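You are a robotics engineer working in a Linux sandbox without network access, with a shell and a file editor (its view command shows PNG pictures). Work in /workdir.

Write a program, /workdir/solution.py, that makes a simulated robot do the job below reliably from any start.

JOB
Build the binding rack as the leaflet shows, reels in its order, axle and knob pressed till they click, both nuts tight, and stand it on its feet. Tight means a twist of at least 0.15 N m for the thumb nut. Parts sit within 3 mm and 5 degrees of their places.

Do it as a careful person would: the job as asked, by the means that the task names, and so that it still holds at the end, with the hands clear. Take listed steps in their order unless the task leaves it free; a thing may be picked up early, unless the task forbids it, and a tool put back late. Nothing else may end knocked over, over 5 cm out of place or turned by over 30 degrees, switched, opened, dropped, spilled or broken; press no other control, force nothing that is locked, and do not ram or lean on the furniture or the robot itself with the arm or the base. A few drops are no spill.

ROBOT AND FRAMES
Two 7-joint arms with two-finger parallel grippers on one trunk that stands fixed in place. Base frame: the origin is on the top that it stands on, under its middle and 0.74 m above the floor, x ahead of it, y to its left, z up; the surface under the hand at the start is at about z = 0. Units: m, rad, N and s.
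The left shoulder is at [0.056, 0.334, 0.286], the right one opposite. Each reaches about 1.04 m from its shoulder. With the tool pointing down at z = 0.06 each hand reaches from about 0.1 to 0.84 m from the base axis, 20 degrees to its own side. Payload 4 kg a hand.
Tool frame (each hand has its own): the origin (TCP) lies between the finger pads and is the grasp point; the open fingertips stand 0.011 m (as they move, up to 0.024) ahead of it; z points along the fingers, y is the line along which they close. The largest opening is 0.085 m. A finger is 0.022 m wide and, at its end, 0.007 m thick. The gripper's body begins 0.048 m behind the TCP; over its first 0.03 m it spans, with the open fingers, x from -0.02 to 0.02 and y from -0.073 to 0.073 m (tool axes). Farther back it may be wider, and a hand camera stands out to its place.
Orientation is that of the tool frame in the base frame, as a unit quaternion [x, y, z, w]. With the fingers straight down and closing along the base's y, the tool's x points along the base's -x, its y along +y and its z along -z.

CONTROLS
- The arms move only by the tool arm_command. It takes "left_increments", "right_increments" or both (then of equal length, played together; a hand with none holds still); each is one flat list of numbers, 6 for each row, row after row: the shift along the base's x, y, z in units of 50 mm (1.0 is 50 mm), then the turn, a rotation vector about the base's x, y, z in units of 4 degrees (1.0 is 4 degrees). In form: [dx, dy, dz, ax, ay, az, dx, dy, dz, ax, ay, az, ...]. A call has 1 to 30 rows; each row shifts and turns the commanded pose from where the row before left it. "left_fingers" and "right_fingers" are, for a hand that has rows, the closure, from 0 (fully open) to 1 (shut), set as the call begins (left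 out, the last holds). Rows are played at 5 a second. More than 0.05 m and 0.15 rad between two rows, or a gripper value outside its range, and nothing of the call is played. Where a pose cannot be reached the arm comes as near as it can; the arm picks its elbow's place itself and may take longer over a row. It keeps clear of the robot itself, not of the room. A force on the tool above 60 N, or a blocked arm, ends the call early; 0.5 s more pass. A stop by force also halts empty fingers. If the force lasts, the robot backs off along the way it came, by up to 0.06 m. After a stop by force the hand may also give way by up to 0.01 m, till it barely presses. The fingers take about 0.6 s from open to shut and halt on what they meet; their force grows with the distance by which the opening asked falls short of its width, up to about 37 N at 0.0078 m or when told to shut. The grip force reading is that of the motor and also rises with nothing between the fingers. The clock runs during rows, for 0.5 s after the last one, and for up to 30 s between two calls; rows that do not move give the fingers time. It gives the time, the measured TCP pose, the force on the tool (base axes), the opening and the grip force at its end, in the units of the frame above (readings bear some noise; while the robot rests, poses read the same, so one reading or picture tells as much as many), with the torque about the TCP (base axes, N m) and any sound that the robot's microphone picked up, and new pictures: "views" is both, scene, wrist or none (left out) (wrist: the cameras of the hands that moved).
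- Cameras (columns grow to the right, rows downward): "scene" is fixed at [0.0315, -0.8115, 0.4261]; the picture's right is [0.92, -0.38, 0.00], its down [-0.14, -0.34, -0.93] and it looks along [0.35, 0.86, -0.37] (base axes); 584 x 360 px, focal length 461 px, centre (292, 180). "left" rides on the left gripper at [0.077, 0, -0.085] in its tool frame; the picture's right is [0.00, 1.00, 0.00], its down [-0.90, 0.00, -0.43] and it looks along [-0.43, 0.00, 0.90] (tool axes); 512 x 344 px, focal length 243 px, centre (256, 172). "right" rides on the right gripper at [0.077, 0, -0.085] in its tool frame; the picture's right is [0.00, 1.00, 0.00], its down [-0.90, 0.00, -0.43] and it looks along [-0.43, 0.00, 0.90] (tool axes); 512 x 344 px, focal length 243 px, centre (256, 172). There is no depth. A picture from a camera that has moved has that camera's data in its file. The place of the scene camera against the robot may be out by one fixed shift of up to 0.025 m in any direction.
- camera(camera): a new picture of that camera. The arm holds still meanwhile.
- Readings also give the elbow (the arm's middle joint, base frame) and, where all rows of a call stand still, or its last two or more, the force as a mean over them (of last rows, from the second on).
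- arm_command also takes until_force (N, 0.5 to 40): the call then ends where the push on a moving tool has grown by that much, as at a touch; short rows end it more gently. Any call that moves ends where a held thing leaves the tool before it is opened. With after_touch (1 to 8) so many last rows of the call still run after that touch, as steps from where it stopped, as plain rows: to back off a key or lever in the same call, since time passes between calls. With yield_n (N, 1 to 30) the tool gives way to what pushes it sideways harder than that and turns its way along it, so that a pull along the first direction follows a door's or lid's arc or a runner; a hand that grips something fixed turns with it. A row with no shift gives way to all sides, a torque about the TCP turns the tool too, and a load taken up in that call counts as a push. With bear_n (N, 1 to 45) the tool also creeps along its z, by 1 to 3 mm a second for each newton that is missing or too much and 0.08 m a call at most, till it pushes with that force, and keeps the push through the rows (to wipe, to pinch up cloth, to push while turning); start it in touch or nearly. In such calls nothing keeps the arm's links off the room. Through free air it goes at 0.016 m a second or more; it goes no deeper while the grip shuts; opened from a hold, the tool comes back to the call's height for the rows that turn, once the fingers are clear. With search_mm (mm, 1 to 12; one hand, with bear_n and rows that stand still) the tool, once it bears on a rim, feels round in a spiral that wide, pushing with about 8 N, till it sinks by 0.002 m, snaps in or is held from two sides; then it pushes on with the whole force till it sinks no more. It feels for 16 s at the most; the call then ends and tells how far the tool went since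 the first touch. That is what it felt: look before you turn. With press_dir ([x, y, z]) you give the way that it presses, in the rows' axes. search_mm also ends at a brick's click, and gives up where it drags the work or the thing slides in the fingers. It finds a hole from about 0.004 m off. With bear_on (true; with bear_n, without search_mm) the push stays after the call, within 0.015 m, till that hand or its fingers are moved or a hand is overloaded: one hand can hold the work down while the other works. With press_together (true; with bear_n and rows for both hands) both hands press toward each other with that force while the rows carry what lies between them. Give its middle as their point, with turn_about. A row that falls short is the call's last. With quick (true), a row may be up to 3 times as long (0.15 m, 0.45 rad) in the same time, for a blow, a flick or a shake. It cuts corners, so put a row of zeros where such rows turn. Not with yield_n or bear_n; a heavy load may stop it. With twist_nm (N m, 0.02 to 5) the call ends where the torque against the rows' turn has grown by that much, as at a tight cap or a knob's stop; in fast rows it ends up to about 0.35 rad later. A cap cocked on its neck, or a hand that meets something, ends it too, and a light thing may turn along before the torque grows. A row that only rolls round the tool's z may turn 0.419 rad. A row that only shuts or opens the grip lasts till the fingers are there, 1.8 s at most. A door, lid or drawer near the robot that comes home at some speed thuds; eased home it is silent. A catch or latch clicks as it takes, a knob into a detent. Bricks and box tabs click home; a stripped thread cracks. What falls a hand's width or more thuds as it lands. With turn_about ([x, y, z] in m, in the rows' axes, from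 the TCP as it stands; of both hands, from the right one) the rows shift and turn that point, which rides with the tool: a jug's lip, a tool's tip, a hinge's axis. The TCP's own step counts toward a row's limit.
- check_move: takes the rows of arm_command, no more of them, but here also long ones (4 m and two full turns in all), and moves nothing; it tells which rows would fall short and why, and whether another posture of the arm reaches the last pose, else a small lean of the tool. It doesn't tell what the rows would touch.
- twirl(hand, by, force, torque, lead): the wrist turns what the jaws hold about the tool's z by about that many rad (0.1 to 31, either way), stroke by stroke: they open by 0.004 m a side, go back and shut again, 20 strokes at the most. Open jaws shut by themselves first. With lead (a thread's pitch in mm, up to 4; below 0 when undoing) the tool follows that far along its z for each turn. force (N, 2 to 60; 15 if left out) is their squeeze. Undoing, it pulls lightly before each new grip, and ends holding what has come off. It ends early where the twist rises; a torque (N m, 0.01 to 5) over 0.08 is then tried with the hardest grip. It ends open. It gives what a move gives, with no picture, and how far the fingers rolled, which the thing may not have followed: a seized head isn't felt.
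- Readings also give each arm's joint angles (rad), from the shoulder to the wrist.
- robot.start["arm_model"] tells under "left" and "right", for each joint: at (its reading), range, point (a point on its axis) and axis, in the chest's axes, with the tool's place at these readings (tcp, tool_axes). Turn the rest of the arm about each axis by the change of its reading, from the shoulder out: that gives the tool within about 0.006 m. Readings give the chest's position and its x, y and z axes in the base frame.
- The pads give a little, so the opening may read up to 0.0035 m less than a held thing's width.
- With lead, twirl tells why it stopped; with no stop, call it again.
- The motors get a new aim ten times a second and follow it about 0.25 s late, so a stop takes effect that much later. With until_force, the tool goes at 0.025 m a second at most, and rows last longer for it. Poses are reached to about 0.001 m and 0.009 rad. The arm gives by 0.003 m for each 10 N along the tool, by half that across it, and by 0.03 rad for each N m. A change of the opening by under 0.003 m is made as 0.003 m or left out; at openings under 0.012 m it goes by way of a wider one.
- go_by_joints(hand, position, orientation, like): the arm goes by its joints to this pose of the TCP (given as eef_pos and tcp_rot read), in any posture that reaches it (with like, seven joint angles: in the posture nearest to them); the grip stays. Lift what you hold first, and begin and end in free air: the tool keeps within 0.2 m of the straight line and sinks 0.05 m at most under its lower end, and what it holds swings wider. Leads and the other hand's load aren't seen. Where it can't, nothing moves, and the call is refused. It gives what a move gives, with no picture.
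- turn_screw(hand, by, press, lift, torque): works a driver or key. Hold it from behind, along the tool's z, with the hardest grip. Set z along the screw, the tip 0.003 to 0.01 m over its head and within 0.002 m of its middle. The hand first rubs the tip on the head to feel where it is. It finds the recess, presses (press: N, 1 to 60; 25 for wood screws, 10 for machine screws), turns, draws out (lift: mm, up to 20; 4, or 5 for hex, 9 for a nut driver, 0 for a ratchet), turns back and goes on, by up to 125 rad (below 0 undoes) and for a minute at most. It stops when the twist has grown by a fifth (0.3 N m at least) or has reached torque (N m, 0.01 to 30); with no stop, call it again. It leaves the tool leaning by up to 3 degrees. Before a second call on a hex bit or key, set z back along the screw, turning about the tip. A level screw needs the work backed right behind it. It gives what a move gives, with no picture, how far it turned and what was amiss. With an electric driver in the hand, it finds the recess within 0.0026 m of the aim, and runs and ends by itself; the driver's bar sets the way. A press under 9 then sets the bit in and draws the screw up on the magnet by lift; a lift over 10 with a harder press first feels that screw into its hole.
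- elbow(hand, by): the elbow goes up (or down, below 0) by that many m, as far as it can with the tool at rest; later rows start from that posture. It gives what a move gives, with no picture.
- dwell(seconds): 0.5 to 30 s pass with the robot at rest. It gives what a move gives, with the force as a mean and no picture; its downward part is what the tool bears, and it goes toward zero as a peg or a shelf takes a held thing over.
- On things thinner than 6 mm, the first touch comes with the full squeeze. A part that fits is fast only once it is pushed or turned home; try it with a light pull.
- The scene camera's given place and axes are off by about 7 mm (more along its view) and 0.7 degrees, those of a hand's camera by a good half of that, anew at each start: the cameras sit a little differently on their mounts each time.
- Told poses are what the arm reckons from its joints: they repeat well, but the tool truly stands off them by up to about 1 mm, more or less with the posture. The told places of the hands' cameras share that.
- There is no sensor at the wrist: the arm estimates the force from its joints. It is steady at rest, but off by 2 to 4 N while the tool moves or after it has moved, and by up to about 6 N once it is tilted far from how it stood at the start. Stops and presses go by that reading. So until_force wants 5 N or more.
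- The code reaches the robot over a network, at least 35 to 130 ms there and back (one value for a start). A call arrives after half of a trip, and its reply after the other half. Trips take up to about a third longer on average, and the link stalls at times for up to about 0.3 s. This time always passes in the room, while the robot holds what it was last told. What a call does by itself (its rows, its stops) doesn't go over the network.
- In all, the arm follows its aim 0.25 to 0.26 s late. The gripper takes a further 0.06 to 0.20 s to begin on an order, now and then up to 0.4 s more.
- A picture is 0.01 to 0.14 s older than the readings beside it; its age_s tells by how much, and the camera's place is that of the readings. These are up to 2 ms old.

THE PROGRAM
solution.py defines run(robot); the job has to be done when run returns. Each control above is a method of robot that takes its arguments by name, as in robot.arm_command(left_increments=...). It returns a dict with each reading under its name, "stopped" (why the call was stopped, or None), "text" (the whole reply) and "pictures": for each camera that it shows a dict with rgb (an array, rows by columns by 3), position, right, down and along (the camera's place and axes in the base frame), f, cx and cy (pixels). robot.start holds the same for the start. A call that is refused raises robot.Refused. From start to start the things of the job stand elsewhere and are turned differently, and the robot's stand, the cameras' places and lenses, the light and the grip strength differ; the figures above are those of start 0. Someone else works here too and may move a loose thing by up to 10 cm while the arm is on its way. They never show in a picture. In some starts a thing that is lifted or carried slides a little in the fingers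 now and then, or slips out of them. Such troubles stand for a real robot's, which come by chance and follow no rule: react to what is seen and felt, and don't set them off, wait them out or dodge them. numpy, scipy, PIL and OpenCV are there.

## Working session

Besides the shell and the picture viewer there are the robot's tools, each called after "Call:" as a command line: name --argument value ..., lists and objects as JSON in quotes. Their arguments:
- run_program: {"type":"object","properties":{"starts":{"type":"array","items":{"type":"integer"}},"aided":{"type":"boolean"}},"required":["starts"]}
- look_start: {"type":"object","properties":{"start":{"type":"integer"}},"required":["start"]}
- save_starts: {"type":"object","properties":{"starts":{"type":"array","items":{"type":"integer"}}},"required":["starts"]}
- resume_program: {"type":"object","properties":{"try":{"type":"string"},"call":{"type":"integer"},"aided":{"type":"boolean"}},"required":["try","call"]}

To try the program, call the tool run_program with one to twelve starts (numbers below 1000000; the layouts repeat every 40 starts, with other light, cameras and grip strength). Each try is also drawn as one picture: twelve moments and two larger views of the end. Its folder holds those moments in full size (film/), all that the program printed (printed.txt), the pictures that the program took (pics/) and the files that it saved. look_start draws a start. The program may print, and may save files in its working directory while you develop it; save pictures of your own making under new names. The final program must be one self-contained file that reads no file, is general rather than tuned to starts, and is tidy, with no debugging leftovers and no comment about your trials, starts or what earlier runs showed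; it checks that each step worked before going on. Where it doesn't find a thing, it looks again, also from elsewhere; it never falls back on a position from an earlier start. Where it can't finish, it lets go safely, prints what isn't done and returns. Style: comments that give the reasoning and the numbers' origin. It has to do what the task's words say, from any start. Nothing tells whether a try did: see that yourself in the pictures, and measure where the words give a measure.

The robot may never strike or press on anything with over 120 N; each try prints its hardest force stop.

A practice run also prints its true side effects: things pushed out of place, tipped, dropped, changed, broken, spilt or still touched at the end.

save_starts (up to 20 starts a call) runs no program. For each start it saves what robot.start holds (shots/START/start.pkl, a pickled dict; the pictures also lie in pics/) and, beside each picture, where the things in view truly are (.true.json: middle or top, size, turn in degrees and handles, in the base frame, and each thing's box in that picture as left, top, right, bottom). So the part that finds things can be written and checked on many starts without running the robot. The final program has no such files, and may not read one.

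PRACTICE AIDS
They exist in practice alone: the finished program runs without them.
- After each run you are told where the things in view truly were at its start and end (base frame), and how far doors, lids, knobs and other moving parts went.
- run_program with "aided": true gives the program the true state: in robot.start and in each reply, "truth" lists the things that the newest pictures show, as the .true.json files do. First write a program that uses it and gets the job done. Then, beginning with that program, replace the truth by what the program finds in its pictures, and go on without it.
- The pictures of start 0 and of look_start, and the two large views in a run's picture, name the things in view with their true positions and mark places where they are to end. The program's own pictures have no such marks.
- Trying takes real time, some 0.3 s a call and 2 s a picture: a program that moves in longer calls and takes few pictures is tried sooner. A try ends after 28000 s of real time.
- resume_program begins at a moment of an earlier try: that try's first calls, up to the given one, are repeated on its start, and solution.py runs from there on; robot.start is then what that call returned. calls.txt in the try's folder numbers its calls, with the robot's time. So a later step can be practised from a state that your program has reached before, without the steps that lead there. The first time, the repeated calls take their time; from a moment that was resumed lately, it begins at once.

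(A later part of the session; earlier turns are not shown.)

```bash
cd /workdir && ls && wc -l src/*.py exp/*.py && cat build.sh resume.sh && cat src/a_head.py src/b_arm.py
```

```text
build.sh
exp
lib.py
mock.py
off.py
pics
py
resume.sh
runs
shots
solution.py
src
src_old1
start0
summ.py
tmp
tools.py
   170 src/a_head.py
   330 src/b_arm.py
   191 src/c_things.py
    97 src/d_view.py
   235 src/e_motion.py
   122 src/f_fit.py
   247 src/g_find.py
   140 src/h_look.py
   283 src/i_handle.py
   212 src/j_rack.py
   237 src/k_job.py
    51 exp/base.py
    42 exp/cal.py
   120 exp/dev.py
    12 exp/e1.py
    32 exp/e2.py
    15 exp/e20.py
    13 exp/e21.py
    22 exp/e22.py
    40 exp/e3.py
    18 exp/e4.py
    15 exp/e5.py
    19 exp/e6.py
    47 exp/kin.py
    35 exp/x.py
     7 exp/x1.py
  2752 total
#!/bin/bash
# build.sh [extra files]: library + extras -> solution.py ; library alone -> lib.py
cd /workdir; cat src/*.py > lib.py; cat lib.py "$@" > solution.py
#!/bin/bash
# usage: resume.sh RUN CALL [experiment.py]
python - "$1" "$2" <<'P' > tmp/state.py
import sys,zlib,base64
print('_STATE=(%s,%r)'%(sys.argv[2],base64.b64encode(zlib.compress(open('runs/%s/ck_%s.pkl'%(sys.argv[1],sys.argv[2]),'rb').read()))))
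P
./build.sh exp/dev.py tmp/state.py $3
"""Build the binding rack that the leaflet shows, and stand it on its feet.

The rack is built lying on its fixed cheek, with the axle and both rods upright, so that
every part goes on from above. The hands' cameras find the parts; each part is measured
again before it is taken and, in the fingers, before it is put on. Spacers, reels and
sleeves are carried all the way down to their seats by a hand that leans clear of the
shaft. The controller does not know the room, so postures and paths are planned here.

Units are m, rad and N, in the robot's base frame, unless a name or comment says degrees.
"""
import contextlib
import functools
import itertools

import cv2
import numpy as np
from scipy.optimize import least_squares
from scipy.spatial.transform import Rotation

# ------------------------------------------------------------------ the kit, as measured
# A cheek is a T: a foot bar with a round-ended stem. Its own frame has the origin under
# the axle hole, x along the bar, y up the stem and z through the board.
BOARD = 0.014
BAR_HALF, BAR_TOP, FOOT = 0.072, -0.056, -0.092
STEM_HALF, STEM_TOP = 0.022, 0.026
RODS = np.array([[-0.052, -0.074, 0.0], [0.052, -0.074, 0.0]])
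ROD_R, AXLE_R = 0.003, 0.005
TIP_Z = 0.215                    # where the rods and the seated axle end
AXLE_LENGTH, AXLE_STUB, COLLAR_R, COLLAR_H = 0.213, 0.012, 0.009, 0.003
# Outer radius, height and bore radius of the turned parts.
TURNED = {'reel': (0.028, 0.030, 0.006), 'spacer': (0.0115, 0.010, 0.006),
          'sleeve': (0.009, 0.087, 0.0038), 'nut': (0.013, 0.013, 0.003),
          'knob': (0.013, 0.020, 0.0), 'axle': (AXLE_R, AXLE_LENGTH, 0.0),
          'rod': (ROD_R, TIP_Z, 0.0)}
# Radius by which their lower and upper rims are rounded.
ROUNDINGS = {'reel': (0.001, 0.001), 'spacer': (0.0005, 0.0005), 'nut': (0.0008, 0.0008), 'knob': (0.0003, 0.0045)}
# The holder is a board with a socket for the axle and four pegs for the sleeves, along x.
HOLDER_HALF, HOLDER_H, PEG_TOP = (0.1275, 0.030), 0.016, 0.040
SOCKET_X, PEG_XS = -0.100, (-0.047, 0.003, 0.053, 0.103)
# The leaflet is an A3 sheet on a stand; the bench stands in a corner of the room.
LEAFLET_W, LEAFLET_H, LEAFLET_SLOPE = 0.420, 0.297, np.radians(60)
BENCH_DEPTH, BENCH_WIDTH = 0.79, 1.17
# Where its view from above shows the four reels, from the fixed cheek to the knob.
LEAFLET_REELS = [(0.088 + 0.0193 * k, 0.044, 0) for k in range(4)]
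# Hue (degrees) of each reel against the grey bench.
REEL_HUES = {'red': 0, 'yellow': 43, 'teal': 175, 'purple': 270}

HANDS = ('left', 'right')
X, Y, Z = np.eye(3)


class Trouble(Exception):
    """A step did not work out; the message says what was seen or felt."""


class NoRoom(Trouble):
    """Nothing can be moved to give the hands more room."""


# ------------------------------------------------------------------------------ geometry
def unit(v):
    v = np.asarray(v, float)
    return v / np.maximum(np.linalg.norm(v, axis=-1, keepdims=True), 1e-12)


def turn(axis, angle):
    """Rotation matrices about one axis, for one angle or an array of them."""
    angle = np.asarray(angle, float)[..., None, None]
    x, y, z = axis
    k = np.array([[0, -z, y], [z, 0, -x], [-y, x, 0]], float)
    return np.eye(3) + np.sin(angle) * k + (1 - np.cos(angle)) * (k @ k)


def from_rotvec(v):
    return Rotation.from_rotvec(v).as_matrix()


def to_rotvec(R):
    return Rotation.from_matrix(R).as_rotvec()


def swing(a, b):
    """The smallest rotation that takes direction a to direction b."""
    axis = np.cross(unit(a), unit(b))
    return from_rotvec(unit(axis) * np.arctan2(np.linalg.norm(axis), unit(a) @ unit(b)))


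def wrap(angle):
    return (angle + np.pi) % (2 * np.pi) - np.pi


def heading(v):
    return float(np.arctan2(v[1], v[0]))


def level(angle):
    """The level unit vector with this heading."""
    return np.array([np.cos(angle), np.sin(angle), 0.0])


def flat(v):
    return np.array([v[0], v[1], 0.0])


class Pose:
    """A place p and axes R (as columns). a @ b is pose b, given in a, seen from outside a."""

    def __init__(self, p=(0, 0, 0), R=None):
        self.p = np.array(p, float)
        self.R = np.eye(3) if R is None else np.array(R, float)

    def __matmul__(self, other):
        return Pose(self.at(other.p), self.R @ other.R)

    def inverse(self):
        return Pose(-self.R.T @ self.p, self.R.T)

    def at(self, local):
        return np.asarray(local, float) @ self.R.T + self.p

    def local(self, point):
        return (np.asarray(point, float) - self.p) @ self.R

    def moved(self, shift):
        return Pose(self.p + shift, self.R)

    def raised(self, dz):
        return self.moved(dz * Z)

    def toward(self, other, share):
        return Pose(self.p + share * (other.p - self.p),
                    from_rotvec(share * to_rotvec(other.R @ self.R.T)) @ self.R)

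    def distance(self, other):
        """Shift and turn between two poses."""
        return np.linalg.norm(other.p - self.p), np.linalg.norm(to_rotvec(other.R @ self.R.T))

    @property
    def yaw(self):
        return heading(self.R[:, 0])


def lying(point, yaw=0.0):
    return Pose(point, turn(Z, yaw))


def tool_axes(side, lean=0.0):
    """Fingers down, camera on the given heading, the hand leaning over to the camera's side."""
    return turn(Z, side) @ turn(Y, lean) @ np.diag([1.0, -1.0, -1.0])


def line(a, b, spacing):
    a, b = np.asarray(a, float), np.asarray(b, float)
    return np.linspace(a, b, max(2, int(np.ceil(np.linalg.norm(b - a) / spacing)) + 1))


def balls(points, radius):
    """Obstacles are sets of spheres: rows of x, y, z and radius."""
    points = np.asarray(points, float).reshape(-1, 3)
    return np.column_stack([points, np.broadcast_to(radius, len(points))])


def slab_balls(x0, x1, y0, y1, height):
    """Spheres that fill a board lying on z = 0; they bulge out of it by about 2 mm."""
    r = height / 2
    xs = line([x0 + r], [x1 - r], 1.6 * r)[:, 0]
    ys = line([y0 + r], [y1 - r], 1.6 * r)[:, 0]
    return balls([(x, y, r) for x in xs for y in ys], r + 0.002)


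# ------------------------------------------------------------------- the robot's own body
FULL_OPENING = 0.085
FINGER_HALF = 0.011
CAMERA_AT = np.array([0.077, 0.0, -0.085])
CAMERA_ALONG = unit([-0.43, 0.0, 0.90])


def finger_reach(opening):
    """How far the fingertips stand ahead of the TCP.

    Each finger swings on a 57 mm link; this gives the stated 11 mm open and 24 mm shut.
    """
    return -0.032 + np.sqrt(0.0568 ** 2 - (opening / 2 - 0.0054) ** 2)


def box(x0, x1, y0, y1, z0, z1, pose=None):
    """A box as its middle's pose and half sizes."""
    low, high = np.minimum([x0, y0, z0], [x1, y1, z1]), np.maximum([x0, y0, z0], [x1, y1, z1])
    return (pose or Pose()) @ Pose((low + high) / 2), (high - low) / 2


def box_corners(pose, half):
    return pose.at(np.array(list(itertools.product((-1, 1), repeat=3))) * half)


def hand_boxes(opening):
    """The hand in the tool frame, measured in the other hand's pictures; fingers first."""
    tip, gap = finger_reach(opening), opening / 2
    wide = 0.064 + 0.13 * opening
    fingers = [box(-FINGER_HALF, FINGER_HALF, s * gap, s * (gap + 0.014), tip - 0.038, tip)
               for s in (-1, 1)]
    knuckles = [box(-0.019, 0.019, s * (gap + 0.002), s * (gap + 0.033), tip - 0.062, tip - 0.038)
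                for s in (-1, 1)]
    return fingers + knuckles + [
        box(-0.020, 0.020, -wide, wide, -0.098, tip - 0.062),     # palm and linkage
        box(-0.038, 0.038, -0.038, 0.038, -0.170, -0.098),        # motor housing
        box(-0.053, -0.027, -0.018, 0.018, -0.116, -0.079),       # box opposite the camera
        box(0.035, 0.092, -0.022, 0.022, -0.122, -0.080),         # camera and its strut
        box(0.092, 0.100, -0.022, 0.022, -0.110, -0.090),
        box(0.030, 0.082, -0.047, 0.047, -0.165, -0.133)]         # wrist module


# The camera mast between the arms: its foot, the bracket on it and the pole leaning back.
MAST = np.vstack([
    balls([0.028 * level(a) + z * Z for a in np.arange(8) * np.pi / 4 for z in (0.02, 0.05)], 0.024),
    balls([(x, y, 0.088) for x in np.linspace(-0.075, 0.05, 8) for y in (-0.018, 0.018)], 0.019),
    balls(line([0, 0, 0.1], [-0.2, 0, 0.73], 0.025), 0.026),
    balls(line([-0.2, 0, 0.73], [-0.17, 0, 0.9], 0.05), 0.07)])


class Arm:
    """Kinematics of one arm. All methods take arrays of postures or poses."""

    # Spheres along the links, as (from joint, to joint, share of the way, radius).
    LINKS = np.array([(1, 3, s, 0.052) for s in np.linspace(0.3, 0.85, 6)] + [(1, 3, 1, 0.062)]
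                     + [(3, 5, s, 0.048) for s in np.linspace(0.15, 0.85, 6)] + [(3, 5, 1, 0.054)]
                     + [(5, 6, s, 0.043) for s in np.linspace(0.25, 0.85, 4)])
    # The controller swings the elbow by itself as a rolling joint passes about 2.5 rad.
    # Short of that, and of the other joints' ends, it moves the joints as little as it can.
    LOW = np.array([-2.75, -2.1, -2.5, 0.2, -2.5, -1.97, -2.5])
    HIGH = np.array([2.75, 2.1, 2.5, 2.47, 2.5, 1.97, 2.5])

    def __init__(self, start, hand):
        model = start['arm_model'][hand]
        chest = Pose(start['chest position'], np.array(start['chest axes']).T)
        self.points = chest.at(model['point'])
        self.axes = unit(np.array(model['axis']) @ chest.R.T)
        self.tool = Pose(chest.at(model['tcp']),
                         Rotation.from_matrix(chest.R @ np.array(model['tool_axes']).T).as_matrix())
        # Restate the model for the upright arm, where all readings are zero.
        self.points, self.axes, p, R = self.forward(-np.array(model['at']))
        self.tool = Pose(p, R)
        self.signs = np.sign([self.axes[i, 1 if i % 2 else 2] for i in range(7)])
        self.shoulder = np.append(self.points[0, :2], self.points[1, 2])
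        self.upper, self.fore, self.hand = np.diff(np.append(self.points[[1, 3, 5], 2], p[2]))
        self.column = np.vstack([balls(line(flat(self.shoulder), self.shoulder, 0.025), 0.051),
                                 balls(self.shoulder, 0.068)])

    def forward(self, q):
        """Joint places, joint axes and the tool's p and R."""
        q = np.asarray(q, float)
        R = np.broadcast_to(np.eye(3), q.shape[:-1] + (3, 3))
        shift = np.zeros(q.shape[:-1] + (3,))
        points, axes = [], []
        for i in range(7):
            points.append(R @ self.points[i] + shift)
            axes.append(R @ self.axes[i])
            R = R @ turn(self.axes[i], q[..., i])
            shift = points[-1] - R @ self.points[i]
        return np.stack(points, -2), np.stack(axes, -2), R @ self.tool.p + shift, R @ self.tool.R

    def follow(self, q, p, R, rounds=3):
        """The postures nearest to q with the tool at p, R, and whether they get there."""
        for step in range(rounds + 1):
            points, axes, p_now, R_now = self.forward(q)
            error = np.hstack([p - p_now, to_rotvec(R @ R_now.transpose(0, 2, 1))])
            if step == rounds:
                return q, np.abs(error).max(1) < 0.001
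            J = np.concatenate([np.cross(axes, p_now[:, None] - points), axes], axis=2)
            change = J @ np.linalg.solve(J.transpose(0, 2, 1) @ J + 1e-5 * np.eye(6), error[..., None])
            q = q + np.clip(change[..., 0], -0.4, 0.4)

    def inverse(self, p, R, swivel, wrist):
        """Postures with the elbow swung by swivel from its top, for a wrist bend of sign wrist.

        The closed form for a ball shoulder and wrist is off by the links' 12 mm side
        steps, which follow() then takes out.
        """
        def roll_bend_roll(M, sign):
            return np.stack([np.arctan2(sign * M[:, 1, 2], sign * M[:, 0, 2]),
                             sign * np.arccos(np.clip(M[:, 2, 2], -1, 1)),
                             np.arctan2(sign * M[:, 2, 1], -sign * M[:, 2, 0])], 1)

        reach = p - R[:, :, 2] * self.hand - self.shoulder
        along = unit(reach)
        span = np.clip(np.linalg.norm(reach, axis=1), 0.15, self.upper + self.fore - 1e-4)
        bend = np.arccos((span ** 2 - self.upper ** 2 - self.fore ** 2) / (2 * self.upper * self.fore))
        ahead = (self.upper ** 2 - self.fore ** 2 + span ** 2) / (2 * span)
        up = unit(Z - along * along[:, 2:])
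        out = np.cos(swivel)[:, None] * up + np.sin(swivel)[:, None] * np.cross(up, along)
        link = unit(along * ahead[:, None] + out * np.sqrt(self.upper ** 2 - ahead ** 2)[:, None])
        hinge = unit(np.cross(link, along)) * self.signs[3]
        upper = np.stack([np.cross(hinge, link), hinge, link], 2)
        a, b = roll_bend_roll(upper, 1), roll_bend_roll(upper, -1)
        shoulder = np.where(((a ** 2).sum(1) <= (b ** 2).sum(1))[:, None], a, b)
        fore = upper @ turn(Y, bend * self.signs[3])
        rest = roll_bend_roll(fore.transpose(0, 2, 1) @ R @ self.tool.R.T, wrist)
        q = np.column_stack([shoulder, bend * self.signs[3], rest]) * self.signs
        return self.follow(q, p, R, rounds=4)

    def within(self, q):
        return ((q > self.LOW) & (q < self.HIGH)).all(-1)

    @staticmethod
    def strain(q):
        """A cost for nearness to the joints' ends, a straight elbow and a straight wrist."""
        q = np.abs(q)
        return ((np.maximum(q[..., [0, 2, 4, 6]] - 1.9, 0) ** 2).sum(-1) * 2
                + np.maximum(q[..., 3] - 2.3, 0) * 3 + np.maximum(0.6 - q[..., 3], 0) * 3
                + np.maximum(q[..., 5] - 1.8, 0) * 3 + np.maximum(0.45 - q[..., 5], 0) * 4)

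    def link_balls(self, joints):
        """Middles of the LINKS spheres, from the joint places."""
        a, b = (joints[..., self.LINKS[:, k].astype(int), :] for k in (0, 1))
        return a + (b - a) * self.LINKS[:, 2:3]

    def body(self, q, opening):
        """The whole arm as an obstacle for the other one."""
        joints, _, p, R = self.forward(q)
        wide = 0.03 + opening / 4
        hand = [((0, 0, -0.12), 0.055), ((0.07, 0, -0.10), 0.04), ((0.05, 0.025, -0.15), 0.04),
                ((0.05, -0.025, -0.15), 0.04), ((0, wide, -0.06), 0.04), ((0, -wide, -0.06), 0.04),
                ((0, opening / 2, 0), 0.03), ((0, -opening / 2, 0), 0.03)]
        return np.vstack([self.column, balls(self.link_balls(joints), self.LINKS[:, 3]),
                          balls(Pose(p, R).at([c for c, _ in hand]), [r for _, r in hand])])


class Room:
    """What one arm has to keep clear of, and with what in its hand.

    Clearances are what is left beyond a margin: 3 mm for the hand, whose place is known
    to about 1 mm, 15 mm for the links, and 12 mm more toward the robot itself, where the
    controller would step in. A load has none, since it may lie close by its neighbours.
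    """
    FAR = 0.06

    def __init__(self, arm, things, robot_parts, corner, floor, opening, load, mates):
        """load is a list of boxes in the tool frame. It and the fingers may come as near as
        they like to the bench and to the spheres in mates."""
        self.arm, self.corner, self.floor = arm, corner, floor
        margin = np.array([0, 0, 0, 0.012])
        self.cloud = np.vstack([mates, things, robot_parts + margin])
        for_hand = np.vstack([self.cloud, arm.column + margin]) + (0, 0, 0, 0.003)
        for_load = np.vstack([things, robot_parts, arm.column]) - (0, 0, 0, 0.002)
        self.boxes = [(pose, half, k < 2, for_hand[len(mates) * (k < 2):].astype(np.float32))
                      for k, (pose, half) in enumerate(hand_boxes(opening))]
        self.boxes += [(pose, half, True, for_load.astype(np.float32)) for pose, half in load]

    def hand_clearance(self, p, R):
        clear = np.full(len(p), self.FAR)
        for pose, half, may_touch, cloud in self.boxes:
            centres, radii = cloud[:, :3], cloud[:, 3]
            middle, axes = p + R @ pose.p, R @ pose.R
            spread = np.abs(axes) @ half
            above = middle[:, 2] - spread[:, 2] - self.floor
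            above = np.where(above > -0.002, self.FAR, above) if may_touch and not self.floor \
                else above - 0.008
            clear = np.minimum(clear, np.minimum(
                above, (self.corner - middle[:, :2] - spread[:, :2]).min(1) - 0.015))
            middle = middle.astype(np.float32)
            apart = (middle ** 2).sum(1)[:, None] + (centres ** 2).sum(1) - 2 * middle @ centres.T
            i, j = np.nonzero(apart < (np.linalg.norm(half) + radii + self.FAR / 2) ** 2)
            beyond = np.abs(np.einsum('nij,ni->nj', axes[i], centres[j] - middle[i])) - half
            gap = np.linalg.norm(np.maximum(beyond, 0), axis=1) + np.minimum(beyond.max(1), 0)
            np.minimum.at(clear, i, gap - radii[j])
        return clear

    def link_clearance(self, joints):
        middles = self.arm.link_balls(joints)
        radii = self.arm.LINKS[:, 3] + 0.015
        walls = np.minimum((self.corner - middles[..., :2]).min(-1), middles[..., 2] - self.floor)
        # The upper arm's root cannot shun a wall that stands close by the shoulder.
        root = np.where(np.arange(len(radii)) < 3, 0.015, 0)
        clear = (walls - radii + root).min(-1)
        cloud = self.cloud[self.cloud[:, 2] + self.cloud[:, 3] > middles[..., 2].min() - 0.12]
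        centres = cloud[:, :3].astype(np.float32)
        for k, radius in enumerate(radii):
            middle = middles[:, k].astype(np.float32)
            apart = (middle ** 2).sum(1)[:, None] + (centres ** 2).sum(1) - 2 * middle @ centres.T
            clear = np.minimum(clear, (np.sqrt(np.maximum(apart, 0)) - cloud[:, 3]).min(1) - radius)
        return np.minimum(clear, self.FAR)

    def line_clearance(self, p, R):
        """The hand's least clearance along each of the lines that sample_lines gives."""
        return self.hand_clearance(p.reshape(-1, 3), R.reshape(-1, 3, 3)).reshape(p.shape[:2]).min(1)

    def clearance(self, q):
        joints, _, p, R = self.arm.forward(q)
        return np.minimum(self.hand_clearance(p, R), self.link_clearance(joints))

    def postures(self, options, q_now):
        """Rank ways to run through a few tool poses in straight lines.

        options is a list of (cost, poses), all with equally many poses. Gives a list of
        (cost, option's index, postures at the first and the last pose), the best first.
        """
        p, R = sample_lines([poses for _, poses in options])
        steps, clear = p.shape[1], self.line_clearance(p, R)
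        tries = np.array(list(itertools.product(
            np.flatnonzero(clear > 0), np.radians([0, -12, 12, -25, 25, -45, 45]), (1, -1))))
        if not len(tries):
            return []
        index, swivel = tries[:, 0].astype(int), tries[:, 1]
        q, good = self.arm.inverse(p[index, 0], R[index, 0], swivel, tries[:, 2])
        first, strain, links = q.copy(), np.zeros(len(q)), np.full(len(q), self.FAR)
        alive = np.flatnonzero(good & self.arm.within(q))
        for step in range(steps):
            if not len(alive):
                return []
            new, good = self.arm.follow(q[alive], p[index[alive], step], R[index[alive], step], 2)
            good &= self.arm.within(new) & (np.abs(new - q[alive]).max(1) < 0.45)
            q[alive] = new
            strain[alive] = np.maximum(strain[alive], self.arm.strain(new))
            if step % 2 == 0 or step == steps - 1:
                links[alive] = np.minimum(links[alive], self.link_clearance(self.arm.forward(new)[0]))
            alive = alive[good & (links[alive] > 0)]
        cost = (np.array([c for c, _ in options])[index] + strain + 0.4 * np.abs(swivel)
                + 80 * np.maximum(0.015 - clear[index], 0) + 30 * np.maximum(0.035 - links, 0)
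                + 0.15 * np.abs(first - q_now).max(1) + 0.03 * np.abs(first - q_now).sum(1))
        return [(cost[k], index[k], first[k], q[k]) for k in alive[np.argsort(cost[alive])]]

    def path(self, q0, q1):
        """Postures that lead from q0 to q1 in straight joint moves, or None.

        The way keeps 15 mm beyond the margins, less only as near an end as is needed there.
        """
        ends = np.array([q0, q1])
        end_clear, end_p = self.clearance(ends), self.arm.forward(ends)[2]

        def free(a, b):
            q = np.linspace(a, b, 3 + int(np.abs(b - a).max() / 0.04))
            _, _, p, R = self.arm.forward(q)
            if (R[:, 2, 2] > -0.25).any():
                return False
            ramp = end_clear - 0.002 + 0.1 * np.linalg.norm(p[:, None] - end_p, axis=2)
            need = np.minimum(ramp.min(1), 0.015)
            return all((self.clearance(q[part]) >= need[part]).all()
                       for part in (slice(2, None, 5), slice(None)) if len(q[part]))

        if free(q0, q1):
            return [q1]
        # Detours run through postures above the two ends and above places between them.
        rng = np.random.default_rng(0)
        share = np.r_[np.repeat([0.0, 1.0], 24), rng.uniform(0.1, 0.9, 72)][:, None]
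        q = q0 + share * (q1 - q0)
        _, _, p, R = self.arm.forward(q)
        shift = rng.normal(0, 0.06, p.shape) * rng.uniform(0, 1.5, (len(p), 1))
        shift[:, 2] = rng.uniform(0.04, np.maximum(0.5 - p[:, 2], 0.1))
        upright = np.cross(R[:, :, 2], -Z) * rng.uniform(0, 1, (len(p), 1)) ** 2
        for part in np.linspace(0.2, 1, 5):
            q, good = self.arm.follow(q, p + part * shift, from_rotvec(part * upright) @ R)
        q = q[good & (np.abs(q) < self.arm.HIGH + 0.05).all(1)]
        q = q[self.clearance(q) > min(0.015, end_clear.max())] if len(q) else q
        nodes = np.vstack([ends, q])
        length = np.linalg.norm(nodes[:, None] - nodes, axis=2) + 0.4
        length[0, 1] = length[1, 0] = np.inf
        checked = set()
        for _ in range(400):
            route = shortest_route(length)
            if route is None:
                break
            for a, b in zip(route, route[1:]):
                if (a, b) not in checked and not free(nodes[a], nodes[b]):
                    length[a, b] = length[b, a] = np.inf
                    break
                checked.add((a, b))
            else:
                return list(nodes[route[1:]])
        return None


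def shortest_route(length):
    """The shortest chain of nodes from 0 to 1 in a matrix of lengths, or None."""
    best, before = length[0].copy(), np.zeros(len(length), int)
    for _ in range(4):
        through = best[:, None] + length
        better = through.min(0) < best
        before[better], best[better] = through.argmin(0)[better], through.min(0)[better]
    if not np.isfinite(best[1]):
        return None
    route = [1]
    while route[0] != 0:
        route.insert(0, before[route[0]])
    return route


def sample_lines(chains):
    """p and R at most 15 mm and 0.12 rad apart along each chain of poses."""
    p = np.array([[pose.p for pose in chain] for chain in chains])
    R = np.array([[pose.R for pose in chain] for chain in chains])
    all_p, all_R = [p[:, 0]], [R[:, 0]]
    for k in range(p.shape[1] - 1):
        shift, spin = p[:, k + 1] - p[:, k], to_rotvec(R[:, k + 1] @ R[:, k].transpose(0, 2, 1))
        steps = max(np.linalg.norm(shift, axis=1).max() / 0.015, np.linalg.norm(spin, axis=1).max() / 0.12)
        for share in np.linspace(0, 1, int(steps) + 2)[1:]:
            all_p.append(p[:, k] + share * shift)
            all_R.append(from_rotvec(share * spin) @ R[:, k])
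    return np.stack(all_p, 1), np.stack(all_R, 1)
```

```bash
cd /workdir && cat src/j_rack.py
```

```text
# ------------------------------------------------------------------- handling the rack itself
# Seats on the frame. The axle's collar ends 3 mm over the board; a spacer and a reel add 40 mm.
AXLE_SEAT = Pose((BOARD - AXLE_STUB) * Z)
SPACER_SEATS = [Pose((BOARD + COLLAR_H + 0.04 * k) * Z) for k in range(5)]
REEL_SEATS = [seat.raised(TURNED['spacer'][1]) for seat in SPACER_SEATS[:4]]
SLEEVE_SEATS = [Pose(rod + (BOARD + k * TURNED['sleeve'][1]) * Z) for k in (0, 1) for rod in RODS]
CHEEK_SEAT = Pose((BOARD + 2 * TURNED['sleeve'][1]) * Z)
NUT_SEATS = [Pose(rod + CHEEK_SEAT.p + BOARD * Z) for rod in RODS]
KNOB_SEAT = CHEEK_SEAT.raised(BOARD)
NUT_TURNS = 6    # from where its thread catches down to the cheek: 6 mm at a pitch of 1 mm
TWIST = 0.25     # N m; the job asks for 0.15, and the torque reading is unsure by 0.1


def side_grips(kind, point, headings, leans, **options):
    """Grips on the rack by a hand that leans over to one of these headings (degrees)."""
    return [Grip(kind, lean, point, toward + 180 * (lean < 0), **options) for toward in headings for lean in leans]


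# Grips in the frame's own axes. A reel is held from the stem's side, a sleeve from outside.
REEL_GRIPS = [grip for seat in REEL_SEATS[1:3]
              for grip in side_grips('reel', seat.p, range(0, 181, 20), (55, 68, -55, -68), low=0.001)]
SLEEVE_GRIPS = [side_grips('sleeve', rod + 0.05 * Z, range(first, first + 161, 20), (55, 68, -55, -68), low=0.01)
                for rod, first in zip(RODS, (130, -110))]
BAR_GRIPS = [grip for sign in (-1, 1) for grip in side_grips(
    'frame', (0.06 * sign, RODS[0, 1], 0), [90 - 90 * sign], (38, 48, -62), width=BAR_TOP - FOOT)]
STEM_GRIPS = [grip for y in (-0.035, -0.01) for grip in side_grips(
    'frame', y * Y, [90], (0, 20, 40, -1, -20, -40, -60), width=2 * STEM_HALF)]
ROD_GRIPS = [Grip('rod', lean, rod, side, low=low) for rod in RODS for side in range(0, 360, 30)
             for lean, low in ((0, 0.165), (38, 0.10))]
NUT_GRIP = Grip('nut', 0)
# The finished rack hangs level from the middle of its end cheek.
TOP_GRIPS = [Grip('cheek', lean, CHEEK_SEAT.p - 0.035 * Y, side, 2 * STEM_HALF)
             for lean in (0, 20, -20) for side in (90, -90)]


def tipped(pose, degrees):
    """The rack's pose when it is tipped over its feet's edge; at 90 it stands on them."""
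    return pose @ Pose(FOOT * Y, turn(X, np.radians(degrees))) @ Pose(-FOOT * Y)


class RackHandler(Handler):
    """Holds, shifts and tips the frame with all that is on it, and turns the nuts."""

    @property
    def frame(self):
        return self.all('frame')[0]

    def route_ways(self, hand, grips, route):
        """Ways that come straight in to a grip, take the frame through some poses, and go out again."""
        options = []
        for grip in grips:
            out = grip.pose @ Pose(-0.11 * Z)
            options.append((0, [route[0] @ out] + [pose @ grip.pose for pose in route] + [route[-1] @ out], grip))
        room = dict(opening=grips[0].opening, others=self.at_home(other(hand)))
        clear = self.room(hand, **room).line_clearance(*sample_lines([poses[:2] for _, poses, _ in options]))
        return self.ways(hand, [option for option, gap in zip(options, clear) if gap > 0],
                         without=self.frame, **room)

    def moves(self, grips, route, limit=np.inf):
        """The best ways of either hand, up to a cost, to take the frame along a route if nothing stands on that."""
        others = [self.fixtures, spheres_of(t for t in self.things if self.frame not in (t, t.carrier))]
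        for a, b in zip(route, route[1:]):
            for share in np.linspace(0, 1, 2 + int(np.dot(a.distance(b), (1, 0.15)) / 0.02))[1:]:
                with supposing(self.frame, a.toward(b, share)):
                    places = spheres_of([self.frame])[:, :2]
                    if room_taken(self.frame, others, 0.002) or (places > self.corner - 0.02).any() \
                            or (places < self.corner - (BENCH_DEPTH, BENCH_WIDTH) + 0.05).any():
                        return []
        ways = [way for hand in HANDS for way in self.route_ways(hand, grips, route) if way.cost < limit]
        return list(itertools.islice(filter(self.leads_to, sorted(ways, key=lambda way: way.cost)[:6]), 2))

    def reach_round(self, way):
        """From the start of a way, measure the rack and put the open fingers round it."""
        hand, grip, expected = way.hand, way.tag, self.frame.pose
        self.measure(self.look(hand), self.frame)
        if np.dot(self.frame.pose.distance(expected), (1, 0.1)) > 0.012:
            raise Trouble('the frame has been moved')
        at = self.frame.pose @ grip.pose
        self.way_out[hand] = grip.opening, 0, at @ Pose(-0.11 * Z)
        self.move(hand, at @ Pose(-0.06 * Z))
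        if self.move(hand, at, step=0.005, touch=TOUCH + 3):
            self.frame.lost = True
            raise Trouble('the fingers met something at the frame')
        self.settle(hand, at)

    def move_rack(self, ways):
        """Take the frame along its route by the best way that a path leads to; False if none."""
        way = next(filter(self.approach, ways), None)
        if not way:
            return False
        hand, grip = way.hand, way.tag
        self.reach_round(way)
        self.close_on(hand, self.frame, grip)
        self.held[hand], self.hold[hand] = self.frame, grip.pose.inverse()
        # The rack's small correction since the planning applies to its whole route.
        correction = self.pose(hand) @ way.poses[1].inverse()
        correction = lying(flat(correction.p), correction.yaw)
        try:
            for pose in way.poses[2:-2]:
                self.move(hand, correction @ pose, step=0.01)
            self.move(hand, (correction @ way.poses[-2]).raised(0.002), step=0.01)
            self.move(hand, self.pose(hand).raised(-0.006), step=0.002, touch=TOUCH + 3)
        except Trouble:
            self.frame.lost = True
            raise
        finally:
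            self.held[hand] = None
            self.way_out[hand] = grip.opening, 0, self.pose(hand) @ Pose(-0.11 * Z)
        self.frame.pose = correction @ way.poses[-2] @ grip.pose.inverse()
        self.withdraw(hand)
        self.measure(self.look(hand), self.frame)
        return True

    def shifts(self, pose):
        """Ways to bring the lying frame to a pose.

        Bare or finished it is carried just over the bench or what lies on that, so that a
        slip does no harm. With loose parts on it, it is slid.
        """
        start, riders = self.frame.pose, self.frame.riders
        carries = [] if riders else itertools.product((STEM_GRIPS, ROD_GRIPS), (0.006, 0.04))
        for grips, lift in [(TOP_GRIPS, 0.006)] if riders and riders[-1].kind == 'knob' else carries:
            route = [start] + [start.toward(pose, share).raised(lift) for share in (0, 0.5, 1)] + [pose]
            if ways := self.moves(grips, route):
                return ways
        return self.moves(BAR_GRIPS, [start, pose])

    def tippings(self, limit):
        return self.moves(REEL_GRIPS, [tipped(self.frame.pose, degrees) for degrees in range(0, 91, 15)], limit)

    def screw_plans(self, nut):
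        """(cost, way to hold the rack, ways to turn the nut with the other hand), the best first.

        On its own the rack turns along before a nut is tight. A hold on a reel or on the
        other rod keeps it back. A stroke of three quarters of a turn is best: what the nut
        sits off the pads' middle then lies across them, and the next grip takes it out.
        """
        plans, options = [], []
        for stroke, spin in itertools.product((4.5, 3.0, 1.5), spins('nut')[::2]):
            at = nut.pose @ spin @ NUT_GRIP.pose
            rolled = [at @ lying(0 * Z, stroke * k / 3) for k in range(4)]
            options.append((0.5 * (4.5 - stroke), [at.raised(0.05)] + rolled, stroke))
        far_rod = int(np.linalg.norm(nut.seat.p[:2] - RODS[:, :2], axis=1).argmax())
        for hand in HANDS:
            holds = [way for grips in (REEL_GRIPS, SLEEVE_GRIPS[far_rod])
                     for way in self.route_ways(hand, grips, [self.frame.pose])]
            tried = []
            for hold in sorted(holds, key=lambda way: way.cost):
                if len(tried) < 5 and all(np.linalg.norm(hold.poses[0].p - p) > 0.06 for p in tried):
                    tried.append(hold.poses[0].p)
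                    body = self.arms[hand].body(hold.q_end, hold.tag.opening) + [0, 0, 0, 0.01]
                    turns = self.ways(other(hand), options, opening=NUT_GRIP.opening, mate=self.frame, others=body)
                    plans += [(hold.cost + way.cost, hold, turns) for way in turns[:1]]
        return sorted(plans, key=lambda plan: plan[0])

    def screw(self, nut, plans):
        """Turn a nut down and tighten it by the best plan that paths lead to; False if none."""
        for _, hold, turns in plans[:4]:
            if not self.approach(hold):
                continue
            self.reach_round(hold)
            hand = other(hold.hand)
            self.set_opening(hand, NUT_GRIP.opening)
            way = self.reach(turns)
            if way:
                self.measure(self.look(hand), self.frame)
                at = Pose(nut.pose.at(NUT_GRIP.pose.p), way.poses[1].R)
                self.way_out[hand] = NUT_GRIP.opening, way.poses[0].p[2], way.poses[0]
                if self.move(hand, at, step=0.005, touch=TOUCH + 3):
                    raise Trouble('the fingers met something at the nut')
                self.turn_tight(hand, nut, at, way.tag, hold)
                self.withdraw(hand)
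                self.go_home(hand)
            self.withdraw(hold.hand)
            if way:
                return True
        return False

    def turn_tight(self, hand, nut, at, stroke, hold):
        """Spin a nut down and tighten it, in strokes that begin at the pose at.

        While it runs freely the other hand stays open, so that the rack can centre itself
        under the turning fingers. The nut is tight once it has resisted twice, the second
        time from a fresh grip and so slowly that the torque reading cannot lag.
        """
        resisted = False
        while not resisted and nut.turned + stroke < (NUT_TURNS - 0.2) * 2 * np.pi:
            resisted = self.stroke(hand, nut, at, stroke, 0.4)
        self.close_on(hold.hand, self.frame, hold.tag)
        while not (self.stroke(hand, nut, at, min(stroke, 2.8), 0.1) and self.stroke(hand, nut, at, 0.8, 0.04)):
            if nut.turned > (NUT_TURNS + 3) * 2 * np.pi:
                nut.lost = True
                raise Trouble('the nut turns and turns without getting tight')
        if nut.turned < (NUT_TURNS - 1.5) * 2 * np.pi:
            raise Trouble('the nut sticks before it is down')

    def stroke(self, hand, nut, at, angle, step):
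        """Grip a nut, turn it in rows of step, let go and roll back; tells whether it resisted."""
        self.settle(hand, at)
        self.close_on(hand, nut, NUT_GRIP)
        # A light push makes the thread catch, and leaves room for the nut's way down.
        self.rows(hand, [[0, 0, -0.0015, 0, 0, 0]])
        stopped = self.roll(hand, angle, step, twist_nm=TWIST)
        rolled = (at.yaw - self.pose(hand).yaw + 0.1) % (2 * np.pi) - 0.1
        nut.turned += rolled
        self.set_opening(hand, NUT_GRIP.opening)
        self.roll(hand, -rolled)
        if stopped and 'torque' not in stopped:
            raise Trouble(f'the {hand} hand was {stopped}')
        return bool(stopped)
```

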